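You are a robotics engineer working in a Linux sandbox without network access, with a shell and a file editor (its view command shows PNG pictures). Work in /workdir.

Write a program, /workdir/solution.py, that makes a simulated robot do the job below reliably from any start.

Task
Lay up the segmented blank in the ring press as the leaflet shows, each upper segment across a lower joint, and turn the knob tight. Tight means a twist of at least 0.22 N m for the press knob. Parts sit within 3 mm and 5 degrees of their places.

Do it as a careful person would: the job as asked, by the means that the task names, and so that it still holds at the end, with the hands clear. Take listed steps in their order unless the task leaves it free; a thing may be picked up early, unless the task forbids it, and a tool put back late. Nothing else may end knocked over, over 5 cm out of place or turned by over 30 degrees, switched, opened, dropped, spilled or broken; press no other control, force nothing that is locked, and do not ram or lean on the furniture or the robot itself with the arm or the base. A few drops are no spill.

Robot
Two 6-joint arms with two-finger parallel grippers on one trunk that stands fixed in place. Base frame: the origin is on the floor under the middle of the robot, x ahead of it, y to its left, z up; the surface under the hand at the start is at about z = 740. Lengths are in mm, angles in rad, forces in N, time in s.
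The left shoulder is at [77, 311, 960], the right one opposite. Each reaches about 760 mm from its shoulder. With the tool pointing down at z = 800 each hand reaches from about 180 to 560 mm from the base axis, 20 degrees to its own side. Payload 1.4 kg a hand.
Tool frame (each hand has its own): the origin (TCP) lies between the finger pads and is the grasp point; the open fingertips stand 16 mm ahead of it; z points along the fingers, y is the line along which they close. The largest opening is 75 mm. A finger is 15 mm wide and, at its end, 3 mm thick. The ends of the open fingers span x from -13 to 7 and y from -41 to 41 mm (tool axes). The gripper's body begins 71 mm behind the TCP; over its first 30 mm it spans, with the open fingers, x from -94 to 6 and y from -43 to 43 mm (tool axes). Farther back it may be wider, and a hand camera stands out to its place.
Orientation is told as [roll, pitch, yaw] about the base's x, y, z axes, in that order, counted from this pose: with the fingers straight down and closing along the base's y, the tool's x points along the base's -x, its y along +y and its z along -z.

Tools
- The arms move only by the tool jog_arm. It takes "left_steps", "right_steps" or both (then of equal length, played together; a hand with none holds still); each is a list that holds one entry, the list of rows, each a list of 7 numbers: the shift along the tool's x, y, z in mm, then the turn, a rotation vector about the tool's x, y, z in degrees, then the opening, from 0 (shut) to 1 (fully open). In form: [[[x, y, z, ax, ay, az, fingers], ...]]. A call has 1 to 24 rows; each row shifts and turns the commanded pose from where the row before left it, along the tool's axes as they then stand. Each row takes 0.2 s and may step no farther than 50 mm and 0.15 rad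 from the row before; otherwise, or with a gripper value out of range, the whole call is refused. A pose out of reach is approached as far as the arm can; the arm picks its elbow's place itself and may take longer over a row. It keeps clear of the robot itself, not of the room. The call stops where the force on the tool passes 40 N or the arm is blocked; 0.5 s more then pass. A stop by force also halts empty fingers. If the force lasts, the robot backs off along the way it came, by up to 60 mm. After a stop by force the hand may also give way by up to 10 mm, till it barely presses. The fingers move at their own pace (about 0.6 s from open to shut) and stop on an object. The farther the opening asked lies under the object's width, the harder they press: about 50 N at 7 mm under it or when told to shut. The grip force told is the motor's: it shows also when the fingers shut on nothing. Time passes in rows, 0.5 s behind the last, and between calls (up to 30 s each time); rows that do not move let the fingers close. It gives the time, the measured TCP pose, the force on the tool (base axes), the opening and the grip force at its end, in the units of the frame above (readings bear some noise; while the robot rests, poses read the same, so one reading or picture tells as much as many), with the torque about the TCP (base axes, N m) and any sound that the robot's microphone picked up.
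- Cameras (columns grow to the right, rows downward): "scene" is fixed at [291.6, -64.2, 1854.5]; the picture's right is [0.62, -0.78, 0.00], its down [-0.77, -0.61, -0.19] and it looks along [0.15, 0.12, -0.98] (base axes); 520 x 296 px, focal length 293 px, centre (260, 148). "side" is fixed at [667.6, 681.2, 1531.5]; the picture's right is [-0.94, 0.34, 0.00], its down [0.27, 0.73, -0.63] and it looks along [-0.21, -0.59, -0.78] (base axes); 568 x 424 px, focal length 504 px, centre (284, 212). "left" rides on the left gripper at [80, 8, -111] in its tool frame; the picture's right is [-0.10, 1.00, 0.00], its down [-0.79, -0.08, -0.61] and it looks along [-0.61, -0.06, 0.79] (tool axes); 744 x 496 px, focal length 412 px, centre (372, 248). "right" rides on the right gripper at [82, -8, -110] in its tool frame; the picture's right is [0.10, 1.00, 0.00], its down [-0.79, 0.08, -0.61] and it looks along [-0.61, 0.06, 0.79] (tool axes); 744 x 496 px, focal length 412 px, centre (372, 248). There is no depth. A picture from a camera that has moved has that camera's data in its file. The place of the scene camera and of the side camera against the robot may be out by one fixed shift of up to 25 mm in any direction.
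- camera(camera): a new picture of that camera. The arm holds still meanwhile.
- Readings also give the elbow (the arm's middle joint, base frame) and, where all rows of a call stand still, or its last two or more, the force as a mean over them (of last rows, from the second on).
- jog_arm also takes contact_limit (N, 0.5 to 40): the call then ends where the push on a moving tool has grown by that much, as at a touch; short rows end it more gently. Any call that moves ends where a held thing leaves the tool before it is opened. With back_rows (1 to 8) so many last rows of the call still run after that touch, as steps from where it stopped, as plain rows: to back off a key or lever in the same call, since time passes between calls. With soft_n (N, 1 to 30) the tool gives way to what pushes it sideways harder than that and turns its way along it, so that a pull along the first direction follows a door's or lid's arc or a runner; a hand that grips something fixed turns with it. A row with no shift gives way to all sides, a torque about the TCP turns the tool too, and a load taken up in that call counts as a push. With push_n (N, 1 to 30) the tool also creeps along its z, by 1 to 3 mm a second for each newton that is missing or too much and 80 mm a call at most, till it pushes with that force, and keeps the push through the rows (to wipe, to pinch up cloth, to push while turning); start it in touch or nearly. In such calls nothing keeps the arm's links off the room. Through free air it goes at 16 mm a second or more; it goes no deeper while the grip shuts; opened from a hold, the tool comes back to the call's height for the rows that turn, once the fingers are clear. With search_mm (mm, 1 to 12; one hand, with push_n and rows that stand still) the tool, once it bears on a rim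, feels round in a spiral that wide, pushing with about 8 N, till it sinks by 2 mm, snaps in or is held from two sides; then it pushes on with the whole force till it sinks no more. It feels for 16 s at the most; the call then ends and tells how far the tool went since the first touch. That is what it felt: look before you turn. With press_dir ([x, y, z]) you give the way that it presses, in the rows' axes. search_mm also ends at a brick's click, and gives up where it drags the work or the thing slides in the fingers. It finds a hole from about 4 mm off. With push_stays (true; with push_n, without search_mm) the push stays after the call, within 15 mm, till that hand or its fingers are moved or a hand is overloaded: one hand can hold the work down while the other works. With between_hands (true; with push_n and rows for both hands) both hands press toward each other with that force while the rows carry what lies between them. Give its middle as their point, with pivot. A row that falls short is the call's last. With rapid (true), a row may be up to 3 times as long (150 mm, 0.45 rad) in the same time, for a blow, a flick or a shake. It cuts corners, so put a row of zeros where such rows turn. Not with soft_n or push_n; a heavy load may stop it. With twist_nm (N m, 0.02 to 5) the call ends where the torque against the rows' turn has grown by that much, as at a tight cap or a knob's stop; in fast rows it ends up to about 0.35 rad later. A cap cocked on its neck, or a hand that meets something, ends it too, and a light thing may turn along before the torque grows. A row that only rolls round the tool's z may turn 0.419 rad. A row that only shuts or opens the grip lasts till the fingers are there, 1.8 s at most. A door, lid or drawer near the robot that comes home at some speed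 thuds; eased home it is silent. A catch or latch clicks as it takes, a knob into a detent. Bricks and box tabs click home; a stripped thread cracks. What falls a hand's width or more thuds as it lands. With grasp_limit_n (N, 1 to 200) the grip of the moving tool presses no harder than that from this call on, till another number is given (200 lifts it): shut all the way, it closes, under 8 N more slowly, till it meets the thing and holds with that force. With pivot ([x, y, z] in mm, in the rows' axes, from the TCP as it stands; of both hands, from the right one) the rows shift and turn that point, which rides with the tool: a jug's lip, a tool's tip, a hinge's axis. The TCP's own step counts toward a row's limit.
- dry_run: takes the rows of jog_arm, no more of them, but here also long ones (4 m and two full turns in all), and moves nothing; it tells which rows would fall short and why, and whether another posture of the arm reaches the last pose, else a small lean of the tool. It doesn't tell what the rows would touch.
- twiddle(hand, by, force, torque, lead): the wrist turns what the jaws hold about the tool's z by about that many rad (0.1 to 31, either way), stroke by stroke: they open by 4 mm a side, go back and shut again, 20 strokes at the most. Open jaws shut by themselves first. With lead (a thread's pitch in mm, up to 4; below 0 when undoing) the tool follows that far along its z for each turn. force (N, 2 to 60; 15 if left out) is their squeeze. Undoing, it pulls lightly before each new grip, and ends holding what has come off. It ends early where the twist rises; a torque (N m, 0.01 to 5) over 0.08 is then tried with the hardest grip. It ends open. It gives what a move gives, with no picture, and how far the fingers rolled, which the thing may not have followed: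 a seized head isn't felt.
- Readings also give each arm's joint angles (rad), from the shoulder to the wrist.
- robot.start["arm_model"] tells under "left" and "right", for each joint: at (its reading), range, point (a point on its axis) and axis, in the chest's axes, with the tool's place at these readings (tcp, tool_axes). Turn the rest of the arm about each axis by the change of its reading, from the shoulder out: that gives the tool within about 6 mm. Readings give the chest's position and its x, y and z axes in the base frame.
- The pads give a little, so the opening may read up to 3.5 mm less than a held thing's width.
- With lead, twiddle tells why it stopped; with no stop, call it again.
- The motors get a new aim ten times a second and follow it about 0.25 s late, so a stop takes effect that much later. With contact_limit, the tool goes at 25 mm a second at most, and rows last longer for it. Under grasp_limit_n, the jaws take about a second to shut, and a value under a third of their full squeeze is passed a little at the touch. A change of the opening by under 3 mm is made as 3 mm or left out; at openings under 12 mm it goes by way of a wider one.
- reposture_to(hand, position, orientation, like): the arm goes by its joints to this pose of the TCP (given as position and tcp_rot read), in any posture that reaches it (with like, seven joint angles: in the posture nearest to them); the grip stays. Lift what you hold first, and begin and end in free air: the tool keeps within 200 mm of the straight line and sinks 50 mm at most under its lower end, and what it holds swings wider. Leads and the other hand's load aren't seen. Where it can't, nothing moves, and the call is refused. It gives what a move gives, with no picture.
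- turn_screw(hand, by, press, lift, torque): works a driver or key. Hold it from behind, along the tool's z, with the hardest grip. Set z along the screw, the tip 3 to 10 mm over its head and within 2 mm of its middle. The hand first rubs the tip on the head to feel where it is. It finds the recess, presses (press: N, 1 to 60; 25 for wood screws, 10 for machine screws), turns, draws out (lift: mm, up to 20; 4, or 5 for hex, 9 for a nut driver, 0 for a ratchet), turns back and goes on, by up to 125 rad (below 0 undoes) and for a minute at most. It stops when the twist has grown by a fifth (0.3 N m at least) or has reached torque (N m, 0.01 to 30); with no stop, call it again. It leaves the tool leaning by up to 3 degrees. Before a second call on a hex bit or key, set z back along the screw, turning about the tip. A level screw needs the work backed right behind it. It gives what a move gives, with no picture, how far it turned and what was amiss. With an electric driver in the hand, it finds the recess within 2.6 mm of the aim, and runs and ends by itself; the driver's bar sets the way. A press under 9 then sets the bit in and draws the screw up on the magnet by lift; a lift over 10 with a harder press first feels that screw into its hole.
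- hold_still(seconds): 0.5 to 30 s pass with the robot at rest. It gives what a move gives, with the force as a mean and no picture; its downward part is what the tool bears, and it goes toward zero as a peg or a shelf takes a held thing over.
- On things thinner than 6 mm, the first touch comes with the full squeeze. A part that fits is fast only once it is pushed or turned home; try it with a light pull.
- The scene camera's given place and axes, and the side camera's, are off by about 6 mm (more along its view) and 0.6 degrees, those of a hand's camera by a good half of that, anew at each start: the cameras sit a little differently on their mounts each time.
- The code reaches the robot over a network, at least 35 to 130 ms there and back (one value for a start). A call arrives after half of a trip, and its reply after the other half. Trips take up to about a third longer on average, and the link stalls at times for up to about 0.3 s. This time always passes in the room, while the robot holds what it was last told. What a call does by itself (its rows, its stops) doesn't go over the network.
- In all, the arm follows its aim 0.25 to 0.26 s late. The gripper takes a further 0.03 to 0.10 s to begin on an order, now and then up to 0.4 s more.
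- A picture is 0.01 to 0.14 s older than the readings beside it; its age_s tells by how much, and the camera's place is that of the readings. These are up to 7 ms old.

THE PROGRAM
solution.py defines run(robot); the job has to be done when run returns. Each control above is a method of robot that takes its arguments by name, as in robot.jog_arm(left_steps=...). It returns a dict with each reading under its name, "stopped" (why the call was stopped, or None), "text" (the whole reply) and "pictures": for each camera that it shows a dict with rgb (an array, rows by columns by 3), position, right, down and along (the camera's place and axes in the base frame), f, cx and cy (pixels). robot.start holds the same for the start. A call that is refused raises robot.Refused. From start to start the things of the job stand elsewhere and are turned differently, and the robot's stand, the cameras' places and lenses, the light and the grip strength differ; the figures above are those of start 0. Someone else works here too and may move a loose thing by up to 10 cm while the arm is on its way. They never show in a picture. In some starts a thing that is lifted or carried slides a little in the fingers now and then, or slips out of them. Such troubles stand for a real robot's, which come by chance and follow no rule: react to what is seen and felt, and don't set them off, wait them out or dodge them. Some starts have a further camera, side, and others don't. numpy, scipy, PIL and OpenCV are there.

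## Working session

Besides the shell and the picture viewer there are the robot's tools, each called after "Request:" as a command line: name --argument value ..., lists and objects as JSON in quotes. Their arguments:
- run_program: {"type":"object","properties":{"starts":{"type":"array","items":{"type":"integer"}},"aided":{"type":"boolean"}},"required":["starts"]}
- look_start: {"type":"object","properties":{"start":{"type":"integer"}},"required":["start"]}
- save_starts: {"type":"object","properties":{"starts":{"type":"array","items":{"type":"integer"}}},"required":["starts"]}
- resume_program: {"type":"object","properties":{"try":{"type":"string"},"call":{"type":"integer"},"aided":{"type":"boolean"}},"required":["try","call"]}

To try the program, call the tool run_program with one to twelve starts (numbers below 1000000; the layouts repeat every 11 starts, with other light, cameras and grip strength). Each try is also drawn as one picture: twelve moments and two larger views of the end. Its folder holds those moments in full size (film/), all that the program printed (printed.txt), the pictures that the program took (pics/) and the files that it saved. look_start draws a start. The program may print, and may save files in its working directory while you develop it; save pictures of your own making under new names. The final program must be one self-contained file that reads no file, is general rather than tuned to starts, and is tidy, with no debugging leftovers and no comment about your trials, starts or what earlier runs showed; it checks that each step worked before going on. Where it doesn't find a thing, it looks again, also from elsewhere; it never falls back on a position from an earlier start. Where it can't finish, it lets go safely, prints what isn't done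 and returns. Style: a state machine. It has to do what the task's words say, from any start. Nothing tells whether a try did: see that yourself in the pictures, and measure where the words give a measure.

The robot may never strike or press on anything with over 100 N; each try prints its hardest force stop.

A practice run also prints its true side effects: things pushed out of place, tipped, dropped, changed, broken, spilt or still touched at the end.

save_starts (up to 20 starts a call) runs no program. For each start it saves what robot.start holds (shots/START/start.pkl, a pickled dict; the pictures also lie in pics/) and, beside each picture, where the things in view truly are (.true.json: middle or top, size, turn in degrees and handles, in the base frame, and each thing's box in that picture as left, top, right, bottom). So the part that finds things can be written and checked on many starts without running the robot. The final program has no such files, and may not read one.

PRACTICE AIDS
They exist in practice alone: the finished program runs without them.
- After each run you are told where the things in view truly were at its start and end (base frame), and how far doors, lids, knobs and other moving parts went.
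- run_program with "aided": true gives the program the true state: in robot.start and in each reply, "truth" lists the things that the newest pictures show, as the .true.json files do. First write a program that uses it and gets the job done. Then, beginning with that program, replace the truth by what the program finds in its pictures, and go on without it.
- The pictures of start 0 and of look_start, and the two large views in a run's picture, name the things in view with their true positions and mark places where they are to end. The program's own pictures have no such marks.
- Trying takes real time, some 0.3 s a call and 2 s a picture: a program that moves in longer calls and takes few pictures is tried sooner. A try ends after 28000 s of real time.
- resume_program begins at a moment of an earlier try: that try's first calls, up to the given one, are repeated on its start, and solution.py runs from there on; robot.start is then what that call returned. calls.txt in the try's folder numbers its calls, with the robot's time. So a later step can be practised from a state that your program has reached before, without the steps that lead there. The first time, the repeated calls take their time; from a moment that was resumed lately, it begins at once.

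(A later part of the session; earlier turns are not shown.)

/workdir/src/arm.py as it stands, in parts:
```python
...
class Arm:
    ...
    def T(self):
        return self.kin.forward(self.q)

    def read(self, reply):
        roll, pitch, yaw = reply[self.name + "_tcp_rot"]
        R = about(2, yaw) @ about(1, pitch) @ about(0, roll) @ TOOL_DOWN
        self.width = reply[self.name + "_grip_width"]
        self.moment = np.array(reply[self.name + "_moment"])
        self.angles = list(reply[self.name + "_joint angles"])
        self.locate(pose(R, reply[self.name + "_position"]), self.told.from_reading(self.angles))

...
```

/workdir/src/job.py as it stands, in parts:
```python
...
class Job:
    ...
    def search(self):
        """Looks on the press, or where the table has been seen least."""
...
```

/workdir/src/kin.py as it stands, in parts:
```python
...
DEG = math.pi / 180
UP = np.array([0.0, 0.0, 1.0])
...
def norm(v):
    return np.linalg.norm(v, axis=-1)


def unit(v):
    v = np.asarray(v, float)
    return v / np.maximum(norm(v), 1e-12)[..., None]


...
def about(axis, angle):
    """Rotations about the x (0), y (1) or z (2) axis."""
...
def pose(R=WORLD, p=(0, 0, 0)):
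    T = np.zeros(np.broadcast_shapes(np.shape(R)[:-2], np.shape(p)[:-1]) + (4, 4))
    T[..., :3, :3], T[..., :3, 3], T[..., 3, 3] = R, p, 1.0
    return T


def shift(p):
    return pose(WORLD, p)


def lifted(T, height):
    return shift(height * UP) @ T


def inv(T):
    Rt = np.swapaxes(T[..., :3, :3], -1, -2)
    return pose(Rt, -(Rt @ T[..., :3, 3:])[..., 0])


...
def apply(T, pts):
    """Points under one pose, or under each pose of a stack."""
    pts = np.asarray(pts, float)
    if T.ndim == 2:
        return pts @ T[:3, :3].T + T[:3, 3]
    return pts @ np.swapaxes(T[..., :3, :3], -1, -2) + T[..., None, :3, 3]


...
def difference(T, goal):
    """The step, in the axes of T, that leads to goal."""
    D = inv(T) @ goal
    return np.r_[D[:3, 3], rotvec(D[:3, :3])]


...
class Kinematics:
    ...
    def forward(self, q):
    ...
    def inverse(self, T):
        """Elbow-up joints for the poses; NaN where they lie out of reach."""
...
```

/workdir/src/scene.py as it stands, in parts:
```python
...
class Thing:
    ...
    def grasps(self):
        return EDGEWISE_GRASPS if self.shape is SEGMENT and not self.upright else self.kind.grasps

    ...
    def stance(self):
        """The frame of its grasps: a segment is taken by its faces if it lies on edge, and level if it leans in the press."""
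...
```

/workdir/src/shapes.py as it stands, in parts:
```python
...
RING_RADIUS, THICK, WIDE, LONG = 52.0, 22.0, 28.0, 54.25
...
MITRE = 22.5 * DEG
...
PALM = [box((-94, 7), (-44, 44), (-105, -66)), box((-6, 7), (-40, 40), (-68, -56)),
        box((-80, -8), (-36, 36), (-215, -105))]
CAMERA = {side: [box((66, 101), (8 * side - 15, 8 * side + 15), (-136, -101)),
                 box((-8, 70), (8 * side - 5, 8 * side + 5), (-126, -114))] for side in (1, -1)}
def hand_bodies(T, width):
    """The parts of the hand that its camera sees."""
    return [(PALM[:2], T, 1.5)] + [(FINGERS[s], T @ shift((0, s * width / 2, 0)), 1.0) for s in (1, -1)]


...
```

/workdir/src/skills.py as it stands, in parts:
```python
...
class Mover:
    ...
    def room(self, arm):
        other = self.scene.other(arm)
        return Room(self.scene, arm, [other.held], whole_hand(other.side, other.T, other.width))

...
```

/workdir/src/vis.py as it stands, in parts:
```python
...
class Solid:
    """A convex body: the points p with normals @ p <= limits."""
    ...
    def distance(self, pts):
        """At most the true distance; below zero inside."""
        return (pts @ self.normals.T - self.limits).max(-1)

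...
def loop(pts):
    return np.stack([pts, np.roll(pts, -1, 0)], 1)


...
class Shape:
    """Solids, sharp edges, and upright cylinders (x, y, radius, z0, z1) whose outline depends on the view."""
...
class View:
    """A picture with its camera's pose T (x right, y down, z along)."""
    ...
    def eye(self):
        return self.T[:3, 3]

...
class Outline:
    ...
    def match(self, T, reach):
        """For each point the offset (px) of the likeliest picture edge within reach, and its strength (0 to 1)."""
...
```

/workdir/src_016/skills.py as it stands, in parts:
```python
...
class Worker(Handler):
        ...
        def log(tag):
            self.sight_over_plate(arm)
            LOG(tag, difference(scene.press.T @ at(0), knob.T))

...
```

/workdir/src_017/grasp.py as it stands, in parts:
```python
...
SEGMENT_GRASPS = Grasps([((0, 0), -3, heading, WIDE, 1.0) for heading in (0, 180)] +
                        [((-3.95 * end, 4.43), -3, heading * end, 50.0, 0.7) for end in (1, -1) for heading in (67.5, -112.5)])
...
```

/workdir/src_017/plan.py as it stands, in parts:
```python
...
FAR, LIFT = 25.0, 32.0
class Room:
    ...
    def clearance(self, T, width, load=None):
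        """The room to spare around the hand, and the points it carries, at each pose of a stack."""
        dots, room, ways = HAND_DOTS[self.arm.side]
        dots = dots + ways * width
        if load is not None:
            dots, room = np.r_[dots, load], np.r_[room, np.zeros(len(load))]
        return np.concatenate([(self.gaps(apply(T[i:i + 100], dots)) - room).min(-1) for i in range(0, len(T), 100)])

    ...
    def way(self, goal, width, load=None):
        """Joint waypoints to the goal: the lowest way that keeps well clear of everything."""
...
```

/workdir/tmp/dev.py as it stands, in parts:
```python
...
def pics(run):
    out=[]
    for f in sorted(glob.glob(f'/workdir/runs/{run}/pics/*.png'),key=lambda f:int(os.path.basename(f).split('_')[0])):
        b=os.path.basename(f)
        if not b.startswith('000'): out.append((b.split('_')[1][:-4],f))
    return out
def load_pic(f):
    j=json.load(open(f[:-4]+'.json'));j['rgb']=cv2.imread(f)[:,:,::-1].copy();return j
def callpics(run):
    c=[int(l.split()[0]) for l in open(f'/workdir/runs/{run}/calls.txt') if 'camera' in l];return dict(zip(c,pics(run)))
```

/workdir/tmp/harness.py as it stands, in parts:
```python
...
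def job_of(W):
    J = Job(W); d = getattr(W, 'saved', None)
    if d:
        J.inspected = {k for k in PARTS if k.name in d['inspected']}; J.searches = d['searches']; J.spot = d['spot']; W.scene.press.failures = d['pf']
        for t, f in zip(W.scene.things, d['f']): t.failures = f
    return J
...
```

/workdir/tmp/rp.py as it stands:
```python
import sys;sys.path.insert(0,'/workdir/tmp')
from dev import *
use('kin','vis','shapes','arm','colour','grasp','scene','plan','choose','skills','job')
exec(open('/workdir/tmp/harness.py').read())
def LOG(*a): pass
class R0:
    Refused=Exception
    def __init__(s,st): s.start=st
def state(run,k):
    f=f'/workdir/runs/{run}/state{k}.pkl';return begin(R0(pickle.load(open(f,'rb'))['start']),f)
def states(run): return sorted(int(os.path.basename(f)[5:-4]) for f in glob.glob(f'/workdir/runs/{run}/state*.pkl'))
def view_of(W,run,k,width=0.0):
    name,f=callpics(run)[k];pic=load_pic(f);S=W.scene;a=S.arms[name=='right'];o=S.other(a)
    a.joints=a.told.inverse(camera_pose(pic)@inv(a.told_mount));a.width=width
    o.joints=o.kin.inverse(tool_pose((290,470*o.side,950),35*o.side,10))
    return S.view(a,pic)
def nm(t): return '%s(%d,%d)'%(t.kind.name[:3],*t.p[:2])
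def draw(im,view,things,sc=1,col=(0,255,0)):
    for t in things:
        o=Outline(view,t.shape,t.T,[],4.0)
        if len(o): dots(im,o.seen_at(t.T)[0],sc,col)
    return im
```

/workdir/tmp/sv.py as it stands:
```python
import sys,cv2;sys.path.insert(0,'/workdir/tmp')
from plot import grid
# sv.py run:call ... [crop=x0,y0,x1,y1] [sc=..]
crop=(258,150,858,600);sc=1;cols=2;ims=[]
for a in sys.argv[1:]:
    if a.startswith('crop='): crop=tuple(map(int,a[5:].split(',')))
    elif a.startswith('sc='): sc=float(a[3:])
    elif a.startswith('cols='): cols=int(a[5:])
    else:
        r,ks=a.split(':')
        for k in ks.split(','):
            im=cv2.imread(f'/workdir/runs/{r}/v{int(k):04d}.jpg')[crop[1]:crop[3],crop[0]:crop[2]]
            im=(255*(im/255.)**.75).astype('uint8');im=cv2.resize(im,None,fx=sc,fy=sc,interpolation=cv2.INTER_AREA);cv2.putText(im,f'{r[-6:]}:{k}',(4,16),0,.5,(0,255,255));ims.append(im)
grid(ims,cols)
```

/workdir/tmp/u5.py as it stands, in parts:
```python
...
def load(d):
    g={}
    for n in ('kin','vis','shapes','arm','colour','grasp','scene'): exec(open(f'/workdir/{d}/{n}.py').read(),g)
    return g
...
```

```bash
cd /workdir; sed -n '/^\[487 /,/^\[604 /p' runs/018_start21/log.txt | grep -vE "fits|laid q|insp |saved|state" | cut -c1-130 | head -90; ls -l --time-style=+%T runs/018_start21/state*.pkl | awk '{print $6,$7}' | sort | sed 's/runs.018_start21.//' | tr '\n' ' '
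```

```text
[487 824s] pick map [609. 439. 761.] left 46 11
[489 828s] refit q0.93 s1.00 d[-0.4 -1.2 -2.6 -0.3 -0.2 -0. ]
[491 832s] at grasp [-1.   0.2 -0.8  0.4 -0.5 -0.2]
[492 833s] width 48.80
[494 835s] held q0.80 s0.85 d[ 0.2 -0.4  1.  -0.4  1.2 -0.2]
[496 840s] held q0.85 s0.86 d[-0.1  0.4  0.2 -0.1  0.3 -0.3]
[496 840s] press q0.84 s0.37 d[ 1.6  1.7  1.2 -0.2  0.1  0.2]
[498 843s] held q0.86 s0.84 d[ 0.  -0.2 -0.1  0.  -0.1  0.1]
[498 843s] press q0.86 s0.54 d[-1.7 -1.7 -0.   0.1  0.  -0.2]
[498 843s] hold [ 0.4 -2.4  8.   0.2  0.3  0.1] [-4.5, 2.0, -1.9, -0.3, 0.4, -0.1]
[500 844s] held q0.75 s0.86 d[-0.8  2.5  1.6  2.9  1.  -1.5]
[500 844s] press q0.85 s0.45 d[ 0.7  0.1 -0.2 -0.1 -0.1  0.1]
[500 844s] hold [-3.   2.4  5.7  4.   1.9 -1.5] [1.1, -4.0, -0.9, -2.2, -0.9, 1.2]
[504 848s] held q0.83 s0.84 d[ 0.9 -2.5 -1.4 -2.9 -0.9  1.4]
[504 848s] press q0.85 s0.49 d[-0.2 -0.2  0.2 -0.   0.  -0. ]
[504 848s] hold [-1.  -3.2  3.9 -0.1  0.8  1.2] [-0.3, 4.2, 0.1, -0.1, -0.3, -1.0]
[507 851s] held q0.76 s0.87 d[-0.7  2.5  1.6  2.9  0.7 -1.1]
[507 851s] press q0.85 s0.44 d[ 0.3  0.5 -0.   0.  -0.   0. ]
[507 851s] hold [-2.2  2.6  4.9  4.1  1.2 -1.5] [0.3, -4.1, -0.5, -2.2, -0.5, 1.2]
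[511 855s] held q0.75 s0.87 d[-0.1  0.2  0.1  0.1  0.1 -0.1]
[511 855s] press q0.85 s0.44 d[0.1 0.5 0.1 0.  0.  0.1]
[511 855s] hold [-2.   0.1  5.6  3.2  1.5 -0.4] [-0.2, -0.5, -0.8, -1.8, -0.7, 0.4]
[515 858s] held q0.75 s0.87 d[ 0.  -0.1 -0.  -0.  -0.   0. ]
[515 858s] press q0.86 s0.50 d[-0.2 -0.6  0.2 -0.  -0.  -0.1]
[515 858s] hold [-1.3 -1.2  5.3  2.8  1.4  0. ] [-1.1, 1.5, -0.7, -1.6, -0.6, -0.0]
[520 862s] held q0.81 s0.73 d[ 0.8 -2.7 -1.5 -3.  -0.9  1.3]
[520 862s] press q0.85 s0.44 d[ 0.1  0.5 -0.6  0.   0.1  0.1]
[520 862s] landed [ 0.5 -3.4  0.2 -0.   0.1  1.3]
[522 864s] held q0.85 s0.84 d[ 0.  -0.1 -0.1 -0.  -0.1  0.1]
[522 864s] press q0.86 s0.51 d[-0.3 -0.9  0.6 -0.1 -0.1 -0.1]
[522 864s] hold [-0.8 -4.4  2.1 -0.2  0.2  1.5] [0.6, 6.5, 1.0, 0.0, -0.0, -1.2]
[524 866s] held q0.77 s0.86 d[-0.7  2.7  1.7  3.   0.8 -1.3]
[524 866s] press q0.86 s0.46 d[ 0.3  0.4 -0.2  0.   0.   0. ]
[524 866s] hold [-1.8  2.6  6.4  4.2  1.  -1.2] [-0.9, -4.4, -1.3, -2.3, -0.2, 1.0]
[528 869s] held q0.84 s0.84 d[ 0.8 -2.7 -1.5 -3.  -0.8  1.2]
[528 869s] press q0.86 s0.46 d[-0.1  0.2 -0.2  0.   0.   0. ]
[528 869s] hold [-0.5 -3.   1.1  0.2  0.1  1.3] [0.4, 4.7, 1.5, -0.2, -0.0, -1.1]
[531 872s] held q0.85 s0.85 d[ 0.  -0.  -0.  -0.  -0.   0.1]
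[531 872s] press q0.86 s0.50 d[-0.1 -1.1  0.2  0.  -0.1 -0.2]
[531 872s] hold [-1.4 -1.1  4.5  0.5  0.9  0. ] [-0.2, 0.8, -0.2, -0.4, -0.3, -0.0]
[534 875s] held q0.87 s0.84 d[ 0.  -0.1 -0.  -0.  -0.   0.1]
[534 875s] press q0.86 s0.44 d[ 0.3  1.5 -0.3 -0.   0.1  0.2]
[534 875s] landed [-0.1 -0.6  0.4  0.8  0.2  0.1]
[534 875s] rel [-0.1 -0.2  0.4  0.8  0.2  0.1]
[536 876s] press q0.87 s0.50 d[-0.1 -0.4  0.1 -0.  -0.1 -0. ]
[536 876s] LAID map 11 [-0.2 -0.2 -0.1 -0.4 -0.   0.1] True
[537 879s] pick map [667. 221. 760.] left 28 12
[539 883s] refit q0.88 s1.00 d[ 1.2  2.3 -1.5  0.5 -0.2 -0.2]
[543 890s] at grasp [-2.3  0.5 -1.5  0.5 -0.2 -0.2]
[544 892s] width 48.80
[546 894s] held q0.69 s0.91 d[-1.5 -2.4  1.5 -1.9  1.   1. ]
[549 900s] held q0.64 s0.91 d[-0.8 -0.7  0.7  1.8  0.3  1. ]
[549 900s] press q0.84 s0.08 d[-1.9  0.8  0.  -0.3  0.4 -0.2]
[551 903s] held q0.66 s0.90 d[ 0.9  1.3 -1.  -1.5  0.  -0.5]
[551 903s] press q0.82 s0.09 d[-0.4 -1.4 -0.4 -0.2 -0.1 -0.2]
[551 903s] hold [-1.3 -0.6  7.9 -1.6  0.3 -0.5] [-0.5, 2.9, -1.8, 1.1, 0.2, 0.4]
[555 908s] held q0.66 s0.90 d[ 0.2  0.2 -0.1  0.1  0.1 -0.2]
[555 908s] press q0.84 s0.11 d[ 0.2  1.  -0.1 -0.1  0.1  0. ]
[555 908s] hold [-1.3  1.8  8.4 -0.9  0.8 -1.1] [-0.8, -0.7, -2.1, 0.8, -0.2, 0.9]
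[559 911s] held q0.80 s0.90 d[ 1.3  1.6 -0.9  1.9 -1.1 -1.1]
[559 911s] press q0.84 s0.11 d[ 0.2  0.3  0.5  0.1 -0.   0. ]
[559 911s] hold [ 0.6  1.2  2.4  0.3 -1.3 -1.5] [-1.1, -1.2, 1.0, -0.1, 1.1, 1.3]
[563 914s] held q0.82 s0.91 d[-0.  -0.  -0.  -0.  -0.1 -0. ]
[563 914s] press q0.82 s0.10 d[-0.5 -1.  -0.1 -0.8  0.2 -0.3]
[563 914s] hold [-1.6 -2.   4.8 -1.7 -0.2 -0.4] [1.4, 4.1, -0.3, 1.0, 0.4, 0.3]
[567 919s] held q0.79 s0.90 d[ 0.1  0.1 -0.  -0.  -0.  -0. ]
[567 919s] press q0.85 s0.11 d[ 0.3  0.7 -0.2  0.6 -0.2  0.3]
[567 919s] hold [-1.  -0.2  7.9 -0.4 -0.9 -1.2] [-0.4, 2.5, -1.8, 0.5, 1.2, 1.0]
[571 922s] held q0.77 s0.91 d[-0.  -0.   0.   0.1  0.1  0.1]
[571 922s] press q0.82 s0.08 d[-0.5 -1.2  0.2 -0.1  0.1 -0.1]
[571 922s] hold [-2.6  0.   6.5 -0.7 -0.6 -0.6] [2.7, 1.7, -1.1, 0.6, 0.8, 0.5]
[576 927s] held q0.66 s0.90 d[-1.  -1.3  0.9 -2.1  0.6  1. ]
[576 927s] press q0.83 s0.11 d[ 0.5  0.6 -0.2  0.3 -0.1  0.1]
[576 927s] landed [-1.5 -3.8  1.7 -3.3 -0.9  0.4]
[578 928s] held q0.80 s0.90 d[ 1.   1.3 -0.8  2.1 -0.7 -1. ]
[578 928s] press q0.84 s0.11 d[ 0.3  0.7  0.1 -0.1  0.  -0. ]
[578 928s] hold [-2.  -0.7  6.3 -1.  -1.2 -0.5] [2.1, 2.8, -1.0, 0.7, 1.3, 0.4]
[582 931s] held q0.64 s0.90 d[-0.6 -0.7  0.7 -2.1  0.6  0.6]
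[582 931s] press q0.83 s0.10 d[-0.3 -0.5  0.  -0.3  0.1 -0.1]
[582 931s] hold [-3.1  0.4 10.  -3.1 -0.4 -0.2] [2.3, 1.3, -2.9, 1.9, 0.9, 0.1]
[586 935s] held q0.80 s0.90 d[ 0.6  0.8 -0.7  2.1 -0.6 -0.7]
[586 935s] press q0.86 s0.10 d[-0.2 -0.2 -0.1  0.4 -0.1 -0. ]
[586 935s] hold [-1.3  0.3  6.4 -0.7 -1.4 -1.5] [0.8, 1.1, -1.0, 0.6, 1.5, 1.2]
[590 938s] held q0.65 s0.91 d[-0.9 -1.2  0.8 -2.1  0.7  0.9]
[590 938s] press q0.84 s0.12 d[ 0.9  0.9 -0.   0.1 -0.1  0.3]
[590 938s] hold [-0.8  0.1  5.7 -2.9 -1.8 -0.4] [0.3, 0.4, -0.6, 1.7, 1.7, 0.3]
[594 943s] held q0.79 s0.90 d[ 0.9  1.2 -0.8  2.1 -0.8 -0.9]
[594 943s] press q0.86 s0.11 d[-0.1  0.6 -0.1 -0.   0.1 -0.1]
[594 943s] hold [-1.8  1.9  9.  -0.7 -1.7 -2. ] [1.0, -0.8, -2.3, 0.7, 1.8, 1.7]
[598 947s] held q0.82 s0.91 d[-0. -0. -0. -0. -0. -0.]
09:06:13 state427.pkl 09:06:38 state434.pkl 09:07:52 state461.pkl 09:08:09 state467.pkl 09:08:51 state487.pkl 09:10:27 state537.pkl 09:14:48 state660.pkl 09:15:25 state673.pkl 09:16:47 state706.pkl 09:18:43 state730.pkl 09:24:35 state850.pkl 09:31:42 state973.pkl 09:35:26 state1044.pkl 09:35:47 state1050.pkl 09:39:28 state1134.pkl 09:44:25 state1249.pkl 09:44:47 state1256.pkl 09:47:18 state1311.pkl 
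```

```bash
cd /workdir; python3 tmp/sv.py 018_start21:498,500,555,559,657,684 crop=308,150,808,550 cols=3 sc=1.2
```

```text
(no output)
```

View /workdir/tmp/m.png

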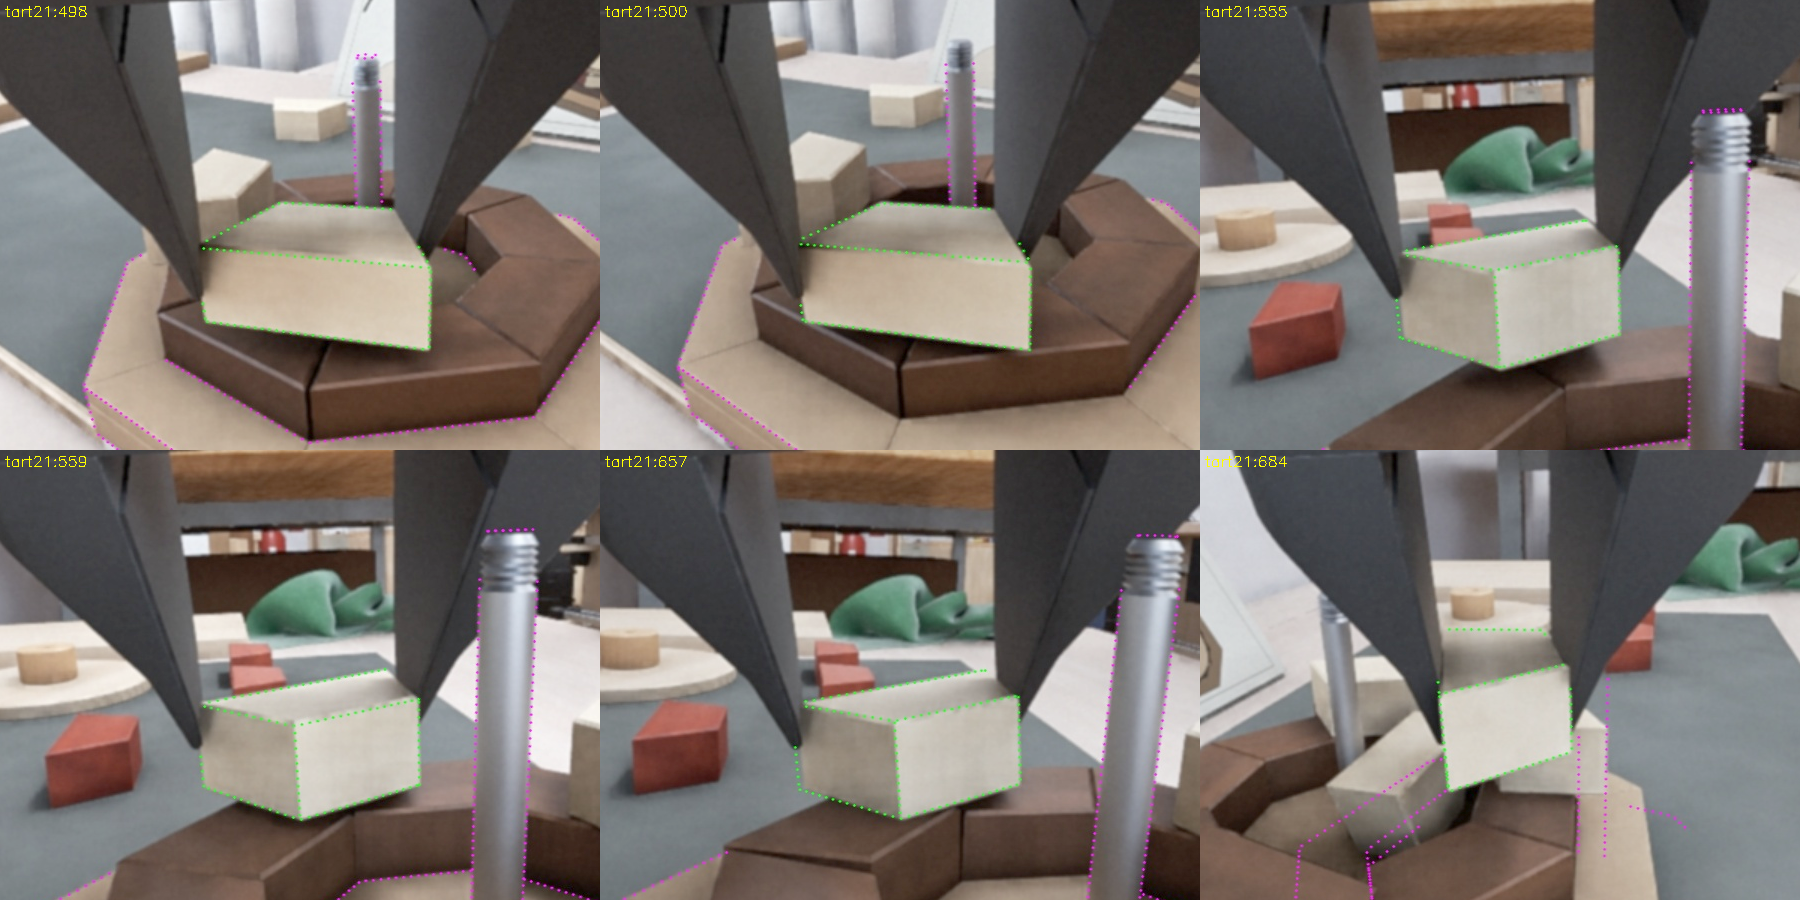

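```bash
cd /workdir; sed -n '/^\[657 /,/^\[707 /p' runs/018_start21/log.txt | grep -vE "fits|laid q|insp |saved|state" | cut -c1-130 | head -50; ls runs/018_start21 | grep -E "v06[5-9]|v070" | tr '\n' ' '; cd tmp; python3 - <<'E'
from dev import *
cp=callpics('018_start21');print(list(cp.items())[:2],len(cp))
E
```

```text
[657 1008s] held q0.69 s0.90 d[-0.1 -0.1  0.   0.   0.3  0. ]
[657 1008s] press q0.82 s0.11 d[ 1.4 -1.7 -0.4  0.3  0.1 -0.1]
[657 1008s] landed [-2.9  0.6  2.8 -3.2 -4.4 -1.9]
[657 1008s] rel [-2.9  0.9  2.8 -3.2 -4.4 -1.9]
[659 1010s] press q0.85 s0.11 d[ 1.   0.3  0.7 -0.4  0.   0.1]
[659 1010s] LAID map 12 [-0.   1.7 -0.4  0.3 -0.1 -2.5] True
[660 1012s] pick map [699. 109. 760.] left 29 None
[662 1017s] refit q0.52 s1.00 d[-0.6  1.8 -0.7  0.7 -0.5 -0.5]
[664 1021s] at grasp [-2.6 -0.7  0.6  0.  -0.7  0. ]
[665 1022s] width 48.80
[667 1024s] held q0.60 s0.89 d[-0.4 -1.3  0.7 -1.5  0.7 -1.1]
[669 1028s] held q0.64 s0.87 d[ 1.2  3.3 -1.5 -1.7  2.   0.8]
[673 1033s] refit q0.88 s1.00 d[-0.9  1.1 -1.8  1.   0.1 -0.2]
[673 1033s] STAGED map [605. 206. 758.]
[673 1033s] pick map [605. 206. 758.] left 7 9
[675 1037s] refit q0.93 s1.00 d[ 1.  -2.1 -0.3 -1.  -0.6 -0.7]
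[679 1043s] at grasp [ 7.4 -3.2  2.8  0.3  0.7 -0.3]
[680 1044s] width 27.20
[682 1046s] held q0.80 s0.70 d[-4.3  0.6  2.2  0.3  1.8  1.7]
[684 1048s] held q0.81 s0.69 d[ 1.   0.4 -0.7 -0.4  0.8  0.7]
[684 1048s] press? 0.18
[684 1048s] press q0.28 s0.21 d[ 25.2  -8.9 -10.3   1.5  -0.3  31. ]
[684 1048s] TROUBLE the press is not where it was
[687 1055s] held q0.82 s0.69 d[-0.7 -0.1  0.6  0.4 -0.8 -0.3]
[691 1061s] refit q0.94 s1.00 d[ 3.1  0.6 -2.   0.3 -0.4  0.3]
[691 1061s] STAGED map [608. 180. 758.]
[697 1072s] press? 0.23
[697 1072s] press q0.29 s0.55 d[124.1 -24.6 -29.2  -0.9  -0.3  16.7]
[699 1076s] press? 0.23
[699 1076s] press q0.31 s0.46 d[  7.9 -46.6  -3.8  -8.4  -7.1  -1.2]
[701 1079s] press? 0.22
[701 1079s] press q0.25 s0.57 d[ 2.5  6.7  0.7  1.5 -5.6  1.7]
[704 1088s] press? 0.27
[704 1088s] press q0.30 s0.43 d[ 1.7 32.8 10.6  5.1  2.4  2. ]
[706 1091s] press? 0.26
[706 1091s] press q0.64 s0.57 d[94.4  9.7 -0.4  1.3  0.1  8.2]
[709 1103s] press q0.78 s0.17 d[-0.6 -2.6 -0.7 -0.5 -0.2 -0.5]
[713 1111s] at grasp [-20.8   1.1 -10.5  -0.2  -4.    0.8]
[714 1112s] width 7.00
[717 1119s] press? 0.24
[717 1119s] press q0.82 s0.08 d[-2.7 -0.7 -0.7 -0.2  0.2  8.1]
[717 1119s] DRAWN [-12.   -4.2  -0.1   0.2  -0.2  -9.9]
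[719 1124s] press? 0.44
[719 1124s] press q0.86 s0.10 d[-1.9  2.8  0.7  0.3 -0.4  6.7]
[719 1124s] DRAWN [-5.1 -1.1 -1.3 -0.3  0.4 -5.3]
[721 1127s] press? 0.54
[721 1127s] press q0.68 s0.12 d[ 0.1  5.4  0.2 -0.   0.6  4.7]
[721 1127s] DRAWN [-7.  -3.  -1.   0.  -0.6 -4.4]
[723 1132s] press q0.64 s0.10 d[-2.5 -0.6 -0.4  0.4  0.1  2.1]
[723 1132s] DRAWN [-6.   2.4 -0.4 -0.4 -0.1 -2. ]
v0652.jpg v0657.jpg v0659.jpg v0662.jpg v0667.jpg v0669.jpg v0673.jpg v0675.jpg v0682.jpg v0684.jpg v0687.jpg v0691.jpg v0697.jpg v0699.jpg v0701.jpg v0704.jpg v0706.jpg v0709.jpg [(4, ('right', '/workdir/runs/018_start21/pics/478_right.png')), (6, ('left', '/workdir/runs/018_start21/pics/482_left.png'))] 256
```

```bash
cd /workdir; python3 tmp/sv.py 018_start21:659,662,673,675,682,684,697,706 crop=0,0,1116,744 cols=4 sc=0.45; head -5 runs/018_start21/calls.txt; ls runs/018_start21/pics | head -5
```

```text
1 3.5 s jog_arm
2 7.2 s jog_arm
3 8.4 s jog_arm
4 8.5 s camera
5 11.2 s jog_arm
1002_left.json
1002_left.png
1004_left.json
1004_left.png
1008_left.json
```

View /workdir/tmp/m.png

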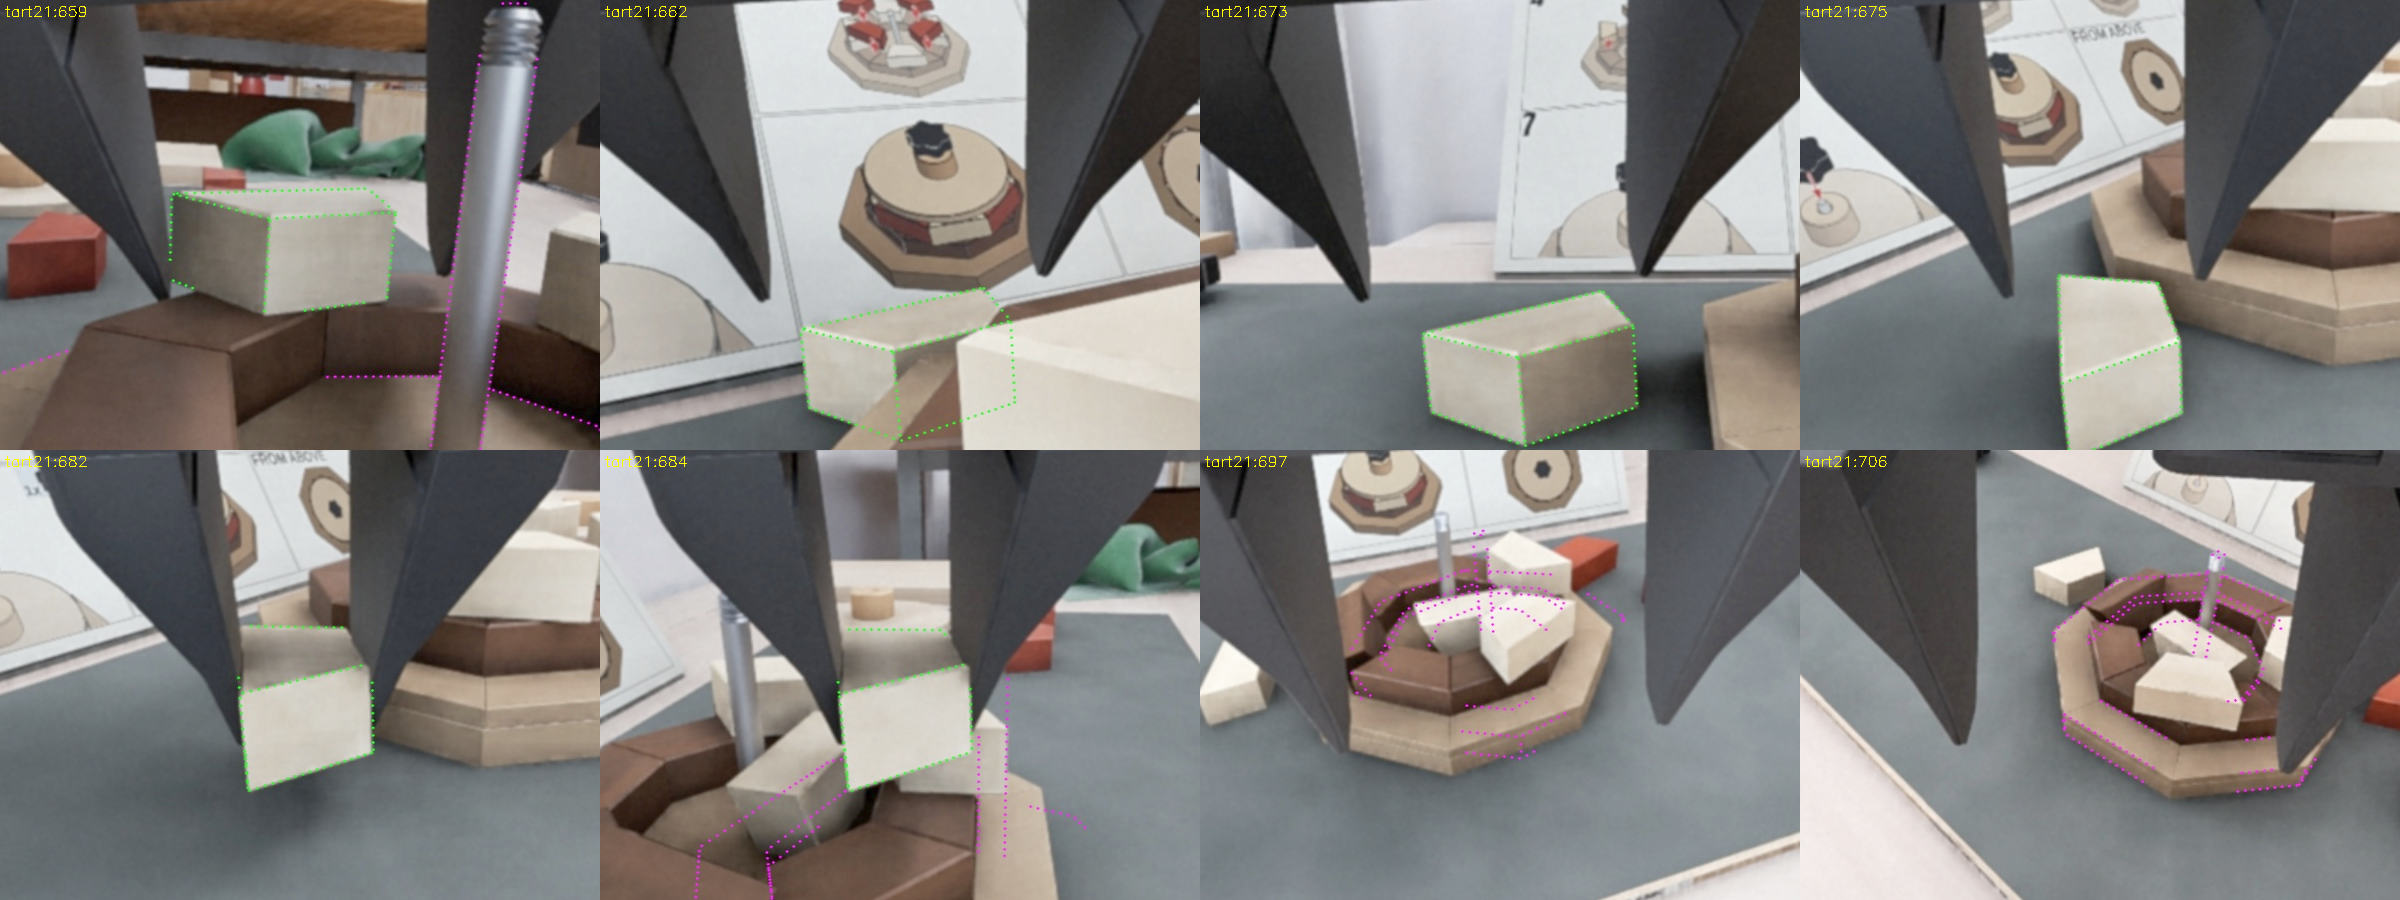

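```bash
cd /workdir/tmp; cat > u11.py <<'E'
from rp import *
import json
run='018_start21';W=state(run,660);S=W.scene;a=S.arms[0];J=job_of(W)
t=min(S.loose,key=lambda t:norm(t.p-(699,109,760)));G=t.grasps.T[29]
q=a.kin.inverse(lifted(t.stance@G,LIFT));room=W.room(a);way=room.way(q,66)
kn=np.array([a.q,*way]);print(S.press.p, a.width)
rod=np.array([S.press.p+UP*z for z in range(20,95,4)])
for i in range(3):
  for s in np.linspace(0,1,6 if i==1 else 2,endpoint=i==2):
    qq=kn[i]+(kn[i+1]-kn[i])*s;T=a.kin.forward(qq);r=apply(inv(T),rod)
    d=[min(x.distance(r).min() for x in grp).round() for grp in (PALM,CAMERA[1])]
    print(i,T[:3,3].round(),'cam',apply(T,(83,8,-118)).round(),'palm,cam',d,'clr',room.clearance(T[None],66).round(),'rodtop in tool',r[-1].round())
for f in sorted(glob.glob(f'/workdir/runs/{run}/pics/*.json'),key=lambda f:int(os.path.basename(f).split('_')[0]))[72:82]:
    j=json.load(open(f));print(os.path.basename(f),np.round(j['position']))
E
python3 u11.py; sed -n 655,664p ../runs/018_start21/calls.txt; ls ../runs/018_start21/film
```

```text
[502.5  53.5 749.1] 64.8
0 [510.  14. 817.] cam [535. 152. 852.] palm,cam [np.float64(14.0), np.float64(59.0)] clr [-7.] rodtop in tool [ 15. -14. -42.]
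0 [510.  14. 826.] cam [535. 152. 861.] palm,cam [np.float64(21.0), np.float64(66.0)] clr [-2.] rodtop in tool [ 21. -13. -35.]
1 [510.  14. 835.] cam [535. 152. 870.] palm,cam [np.float64(28.0), np.float64(73.0)] clr [8.] rodtop in tool [ 27. -11. -28.]
1 [541.  30. 826.] cam [538. 167. 873.] palm,cam [np.float64(32.0), np.float64(77.0)] clr [6.] rodtop in tool [ 17. -37. -24.]
1 [572.  47. 820.] cam [540. 177. 875.] palm,cam [np.float64(27.0), np.float64(72.0)] clr [9.] rodtop in tool [ 17. -65. -29.]
1 [604.  63. 818.] cam [541. 180. 874.] palm,cam [np.float64(47.0), np.float64(84.0)] clr [20.] rodtop in tool [ 29. -91. -42.]
1 [636.  80. 820.] cam [543. 178. 871.] palm,cam [np.float64(67.0), np.float64(104.0)] clr [20.] rodtop in tool [  52. -111.  -63.]
1 [667.  97. 826.] cam [550. 172. 866.] palm,cam [np.float64(76.0), np.float64(112.0)] clr [20.] rodtop in tool [  83. -119.  -91.]
2 [697. 115. 835.] cam [563. 161. 860.] palm,cam [np.float64(109.0), np.float64(105.0)] clr [20.] rodtop in tool [ 116. -112. -125.]
2 [697. 115. 805.] cam [563. 161. 830.] palm,cam [np.float64(88.0), np.float64(105.0)] clr [19.] rodtop in tool [  95. -112. -146.]
729_left.json [517. 310. 847.]
736_left.json [508. 310. 834.]
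738_left.json [513. 206. 872.]
741_left.json [479. 225. 853.]
746_left.json [476. 227. 855.]
749_left.json [441. 172. 963.]
752_left.json [305. 126. 975.]
754_left.json [ 332.  173. 1030.]
756_left.json [ 256.  100. 1087.]
759_right.json [ 385. -120.  974.]
655 1007.1 s jog_arm
656 1008.1 s jog_arm
657 1008.3 s camera
658 1009.6 s jog_arm
659 1009.7 s camera
660 1012.2 s jog_arm
661 1017.2 s jog_arm
662 1017.3 s camera
663 1019.7 s jog_arm
664 1020.7 s jog_arm
00_0s.png
01_57s.png
02_102s.png
03_179s.png
04_285s.png
05_404s.png
06_624s.png
07_815s.png
08_1004s.png
09_1239s.png
10_1447s.png
11_1761s.png
```

```bash
cd /workdir
cd tmp; cat > holds.py <<'E'
# collects held pictures (tool frame) from logs
from rp import *
import re
def holds(run,first=0):
    L=open(f'/workdir/runs/{run}/log.txt').read().split('\n');num=lambda l:int(l.split()[0][1:]);out=[];cur=None
    P=pics(run);c=[int(l.split()[0]) for l in open(f'/workdir/runs/{run}/calls.txt') if 'camera' in l];cp=dict(zip(c[len(c)-len(P):],P))
    W=state(run,states(run)[0])
    for l in L:
        m=re.match(r'\[(\d+) \d+s\] pick (\w+) \[.*\] (\w+) (\d+) (\w+)',l)
        if m: cur=dict(run=run,kind=m[2],arm=W.scene.arms[m[3]=='right'],g=int(m[4]),pics=[],k=int(m[1]));out.append(cur)
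        elif cur and '] width' in l: cur['w']=float(l.split()[-1])
        elif cur and '] held q' in l: cur['pics'].append((num(l),cp[num(l)][1]))
        elif cur and 'landed' in l: cur=None
    return [h for h in out if len(h['pics'])>=2 and h['kind'] in('wal','map','pad')]
def hview(h,i): return View(load_pic(h['pics'][i][1]),h['arm'].mount,hand_bodies(np.eye(4),h['w']))
def seg(c,double,inset=0):
    def face(inset, z):
        y = np.array([1, 1, -1, -1]) * (WIDE / 2 - inset)
        half = LONG / 2 - inset / math.cos(MITRE) + (y - WIDE / 2) * math.tan(MITRE)
        return np.c_[half * [1, -1, -1, 1], y, np.full(4, z)]
    h=11
    if double:
        faces = [face(c, h), face(0, h - c), face(0, c - h), face(c, -h)]
        return Shape([Solid(np.concatenate(faces))], [loop(f) for f in faces] + [np.stack(faces[1:3], 1)])
    faces = [face(3.0, h), face(inset, h - c), face(inset, c - h), face(3.0, -h)]
    return Shape([Solid(np.concatenate(faces))], [loop(faces[1]), loop(faces[2]), np.stack(faces[1:3], 1)])
E
cat > u12.py <<'E'
from holds import *
H=holds('017_start21')[:16]+holds('017_start13')[:12]+holds('017_start17')[:12]+holds('017_start14')[:14]+holds('018_start21')[:5]
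H=H[int(sys.argv[1])::2]
M={'s.7':seg(.7,0),'s.4':seg(.4,0,.2),'d.5':seg(.5,1),'d.8':seg(.8,1)};R={k:[] for k in M};t0=time.time()
for h in H:
    G=SEGMENT_GRASPS.T[h['g']];T0=inv(G);V=[hview(h,i) for i in range(min(4,len(h['pics'])))]
    for n,s in M.items():
        best=[];frac=[]
        for v in V:
            ray=unit(T0[:3,3]-v.eye);F=[]
            for dep,ry in ((0,0),(-2.5,0),(2.5,0),(0,3),(0,-3)):
                g=shift(ray*dep)@pose(about(1,ry*DEG))@T0;F.append(search(v,s,[g],18,(6,1,6,2,8,2),keep=1))
            b=max(F,key=lambda f:f.quality);best.append(b);frac.append(np.mean([norm((f.T-b.T)[:3,3])<.6 for f in F]))
        P=np.array([b.T[:3,3] for b in best]);D=np.array([difference(np.eye(4),b.T@G) for b in best]);D[:,3:]/=DEG
        R[n].append((h['kind'],h['g']>=20,np.ptp(P,axis=0).max(),np.mean(frac),np.mean([b.quality for b in best]),np.median(D,0)))
pickle.dump(R,open(f'/tmp/R{sys.argv[1]}.pkl','wb'));print(time.time()-t0)
E
python3 u12.py 0 & python3 u12.py 1; wait; cat > u13.py <<'E'
import pickle,numpy as np
np.set_printoptions(precision=2,suppress=True,linewidth=200)
A,B=[pickle.load(open(f'/tmp/R{i}.pkl','rb')) for i in (0,1)]
for n in A:
    r=A[n]+B[n]
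    for key in (('wal',False),('map',False),('wal',True),('map',True)):
        x=[e for e in r if e[:2]==key]
        if x: print(n,key,len(x),'ptp',np.percentile([e[2] for e in x],[50,90,100]),'frac %.2f q %.2f'%(np.mean([e[3] for e in x]),np.mean([e[4] for e in x])),np.mean([e[5] for e in x],0),np.std([e[5] for e in x],0))
E
python3 u13.py
```

```text
24.059086322784424
24.422456741333008
s.7 ('wal', False) 47 ptp [1.93 4.19 7.92] frac 0.71 q 0.77 [ 0.33  0.   -0.65 -0.26  0.19 -0.25] [1.58 0.19 1.58 0.74 1.7  0.6 ]
s.7 ('map', False) 5 ptp [0.27 2.83 3.3 ] frac 0.82 q 0.82 [-2.3   0.11 -0.09 -0.11  0.38 -0.13] [3.71 0.19 2.73 0.2  1.08 0.35]
s.7 ('map', True) 7 ptp [3.69 5.26 5.59] frac 0.65 q 0.78 [-0.81  0.07 -1.4  -0.02  0.82 -0.07] [3.11 0.22 2.73 0.75 0.87 0.33]
s.4 ('wal', False) 47 ptp [0.66 3.16 9.24] frac 0.74 q 0.78 [ 0.71  0.02 -1.75 -0.13  0.68 -0.15] [1.4  0.18 1.62 0.67 1.73 0.39]
s.4 ('map', False) 5 ptp [0.11 1.5  2.34] frac 0.82 q 0.80 [-2.    0.14 -0.03 -0.09  0.02 -0.05] [3.26 0.04 3.   0.12 1.09 0.25]
s.4 ('map', True) 7 ptp [1.24 3.24 4.58] frac 0.74 q 0.80 [-1.32  0.07 -0.94 -0.04  1.93  0.13] [3.25 0.07 2.17 0.42 0.46 0.2 ]
d.5 ('wal', False) 47 ptp [0.62 1.78 6.69] frac 0.85 q 0.67 [-0.21 -0.06  0.29 -0.03  0.09 -0.08] [1.59 0.13 1.48 0.6  1.36 0.33]
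d.5 ('map', False) 5 ptp [0.29 1.16 1.33] frac 0.87 q 0.72 [-3.   -0.05  1.41  0.12  0.01  0.02] [3.89 0.06 2.36 0.16 0.37 0.22]
d.5 ('map', True) 7 ptp [1.88 2.13 2.3 ] frac 0.85 q 0.69 [-2.21  0.51  1.2   0.13  1.12  0.12] [3.02 1.56 2.37 0.59 0.63 0.38]
d.8 ('wal', False) 47 ptp [0.32 1.14 8.77] frac 0.90 q 0.76 [ 0.22 -0.07 -0.38 -0.08  0.04 -0.03] [1.44 0.11 1.67 0.59 0.87 0.45]
d.8 ('map', False) 5 ptp [0.09 0.16 0.2 ] frac 0.81 q 0.79 [-2.42  0.01  0.49  0.15  0.04 -0.  ] [3.75 0.07 2.34 0.3  0.26 0.13]
d.8 ('map', True) 7 ptp [0.33 1.42 1.58] frac 0.92 q 0.76 [-1.47  0.51  0.24  0.11  0.85  0.14] [3.08 1.19 2.32 0.62 0.56 0.43]
```

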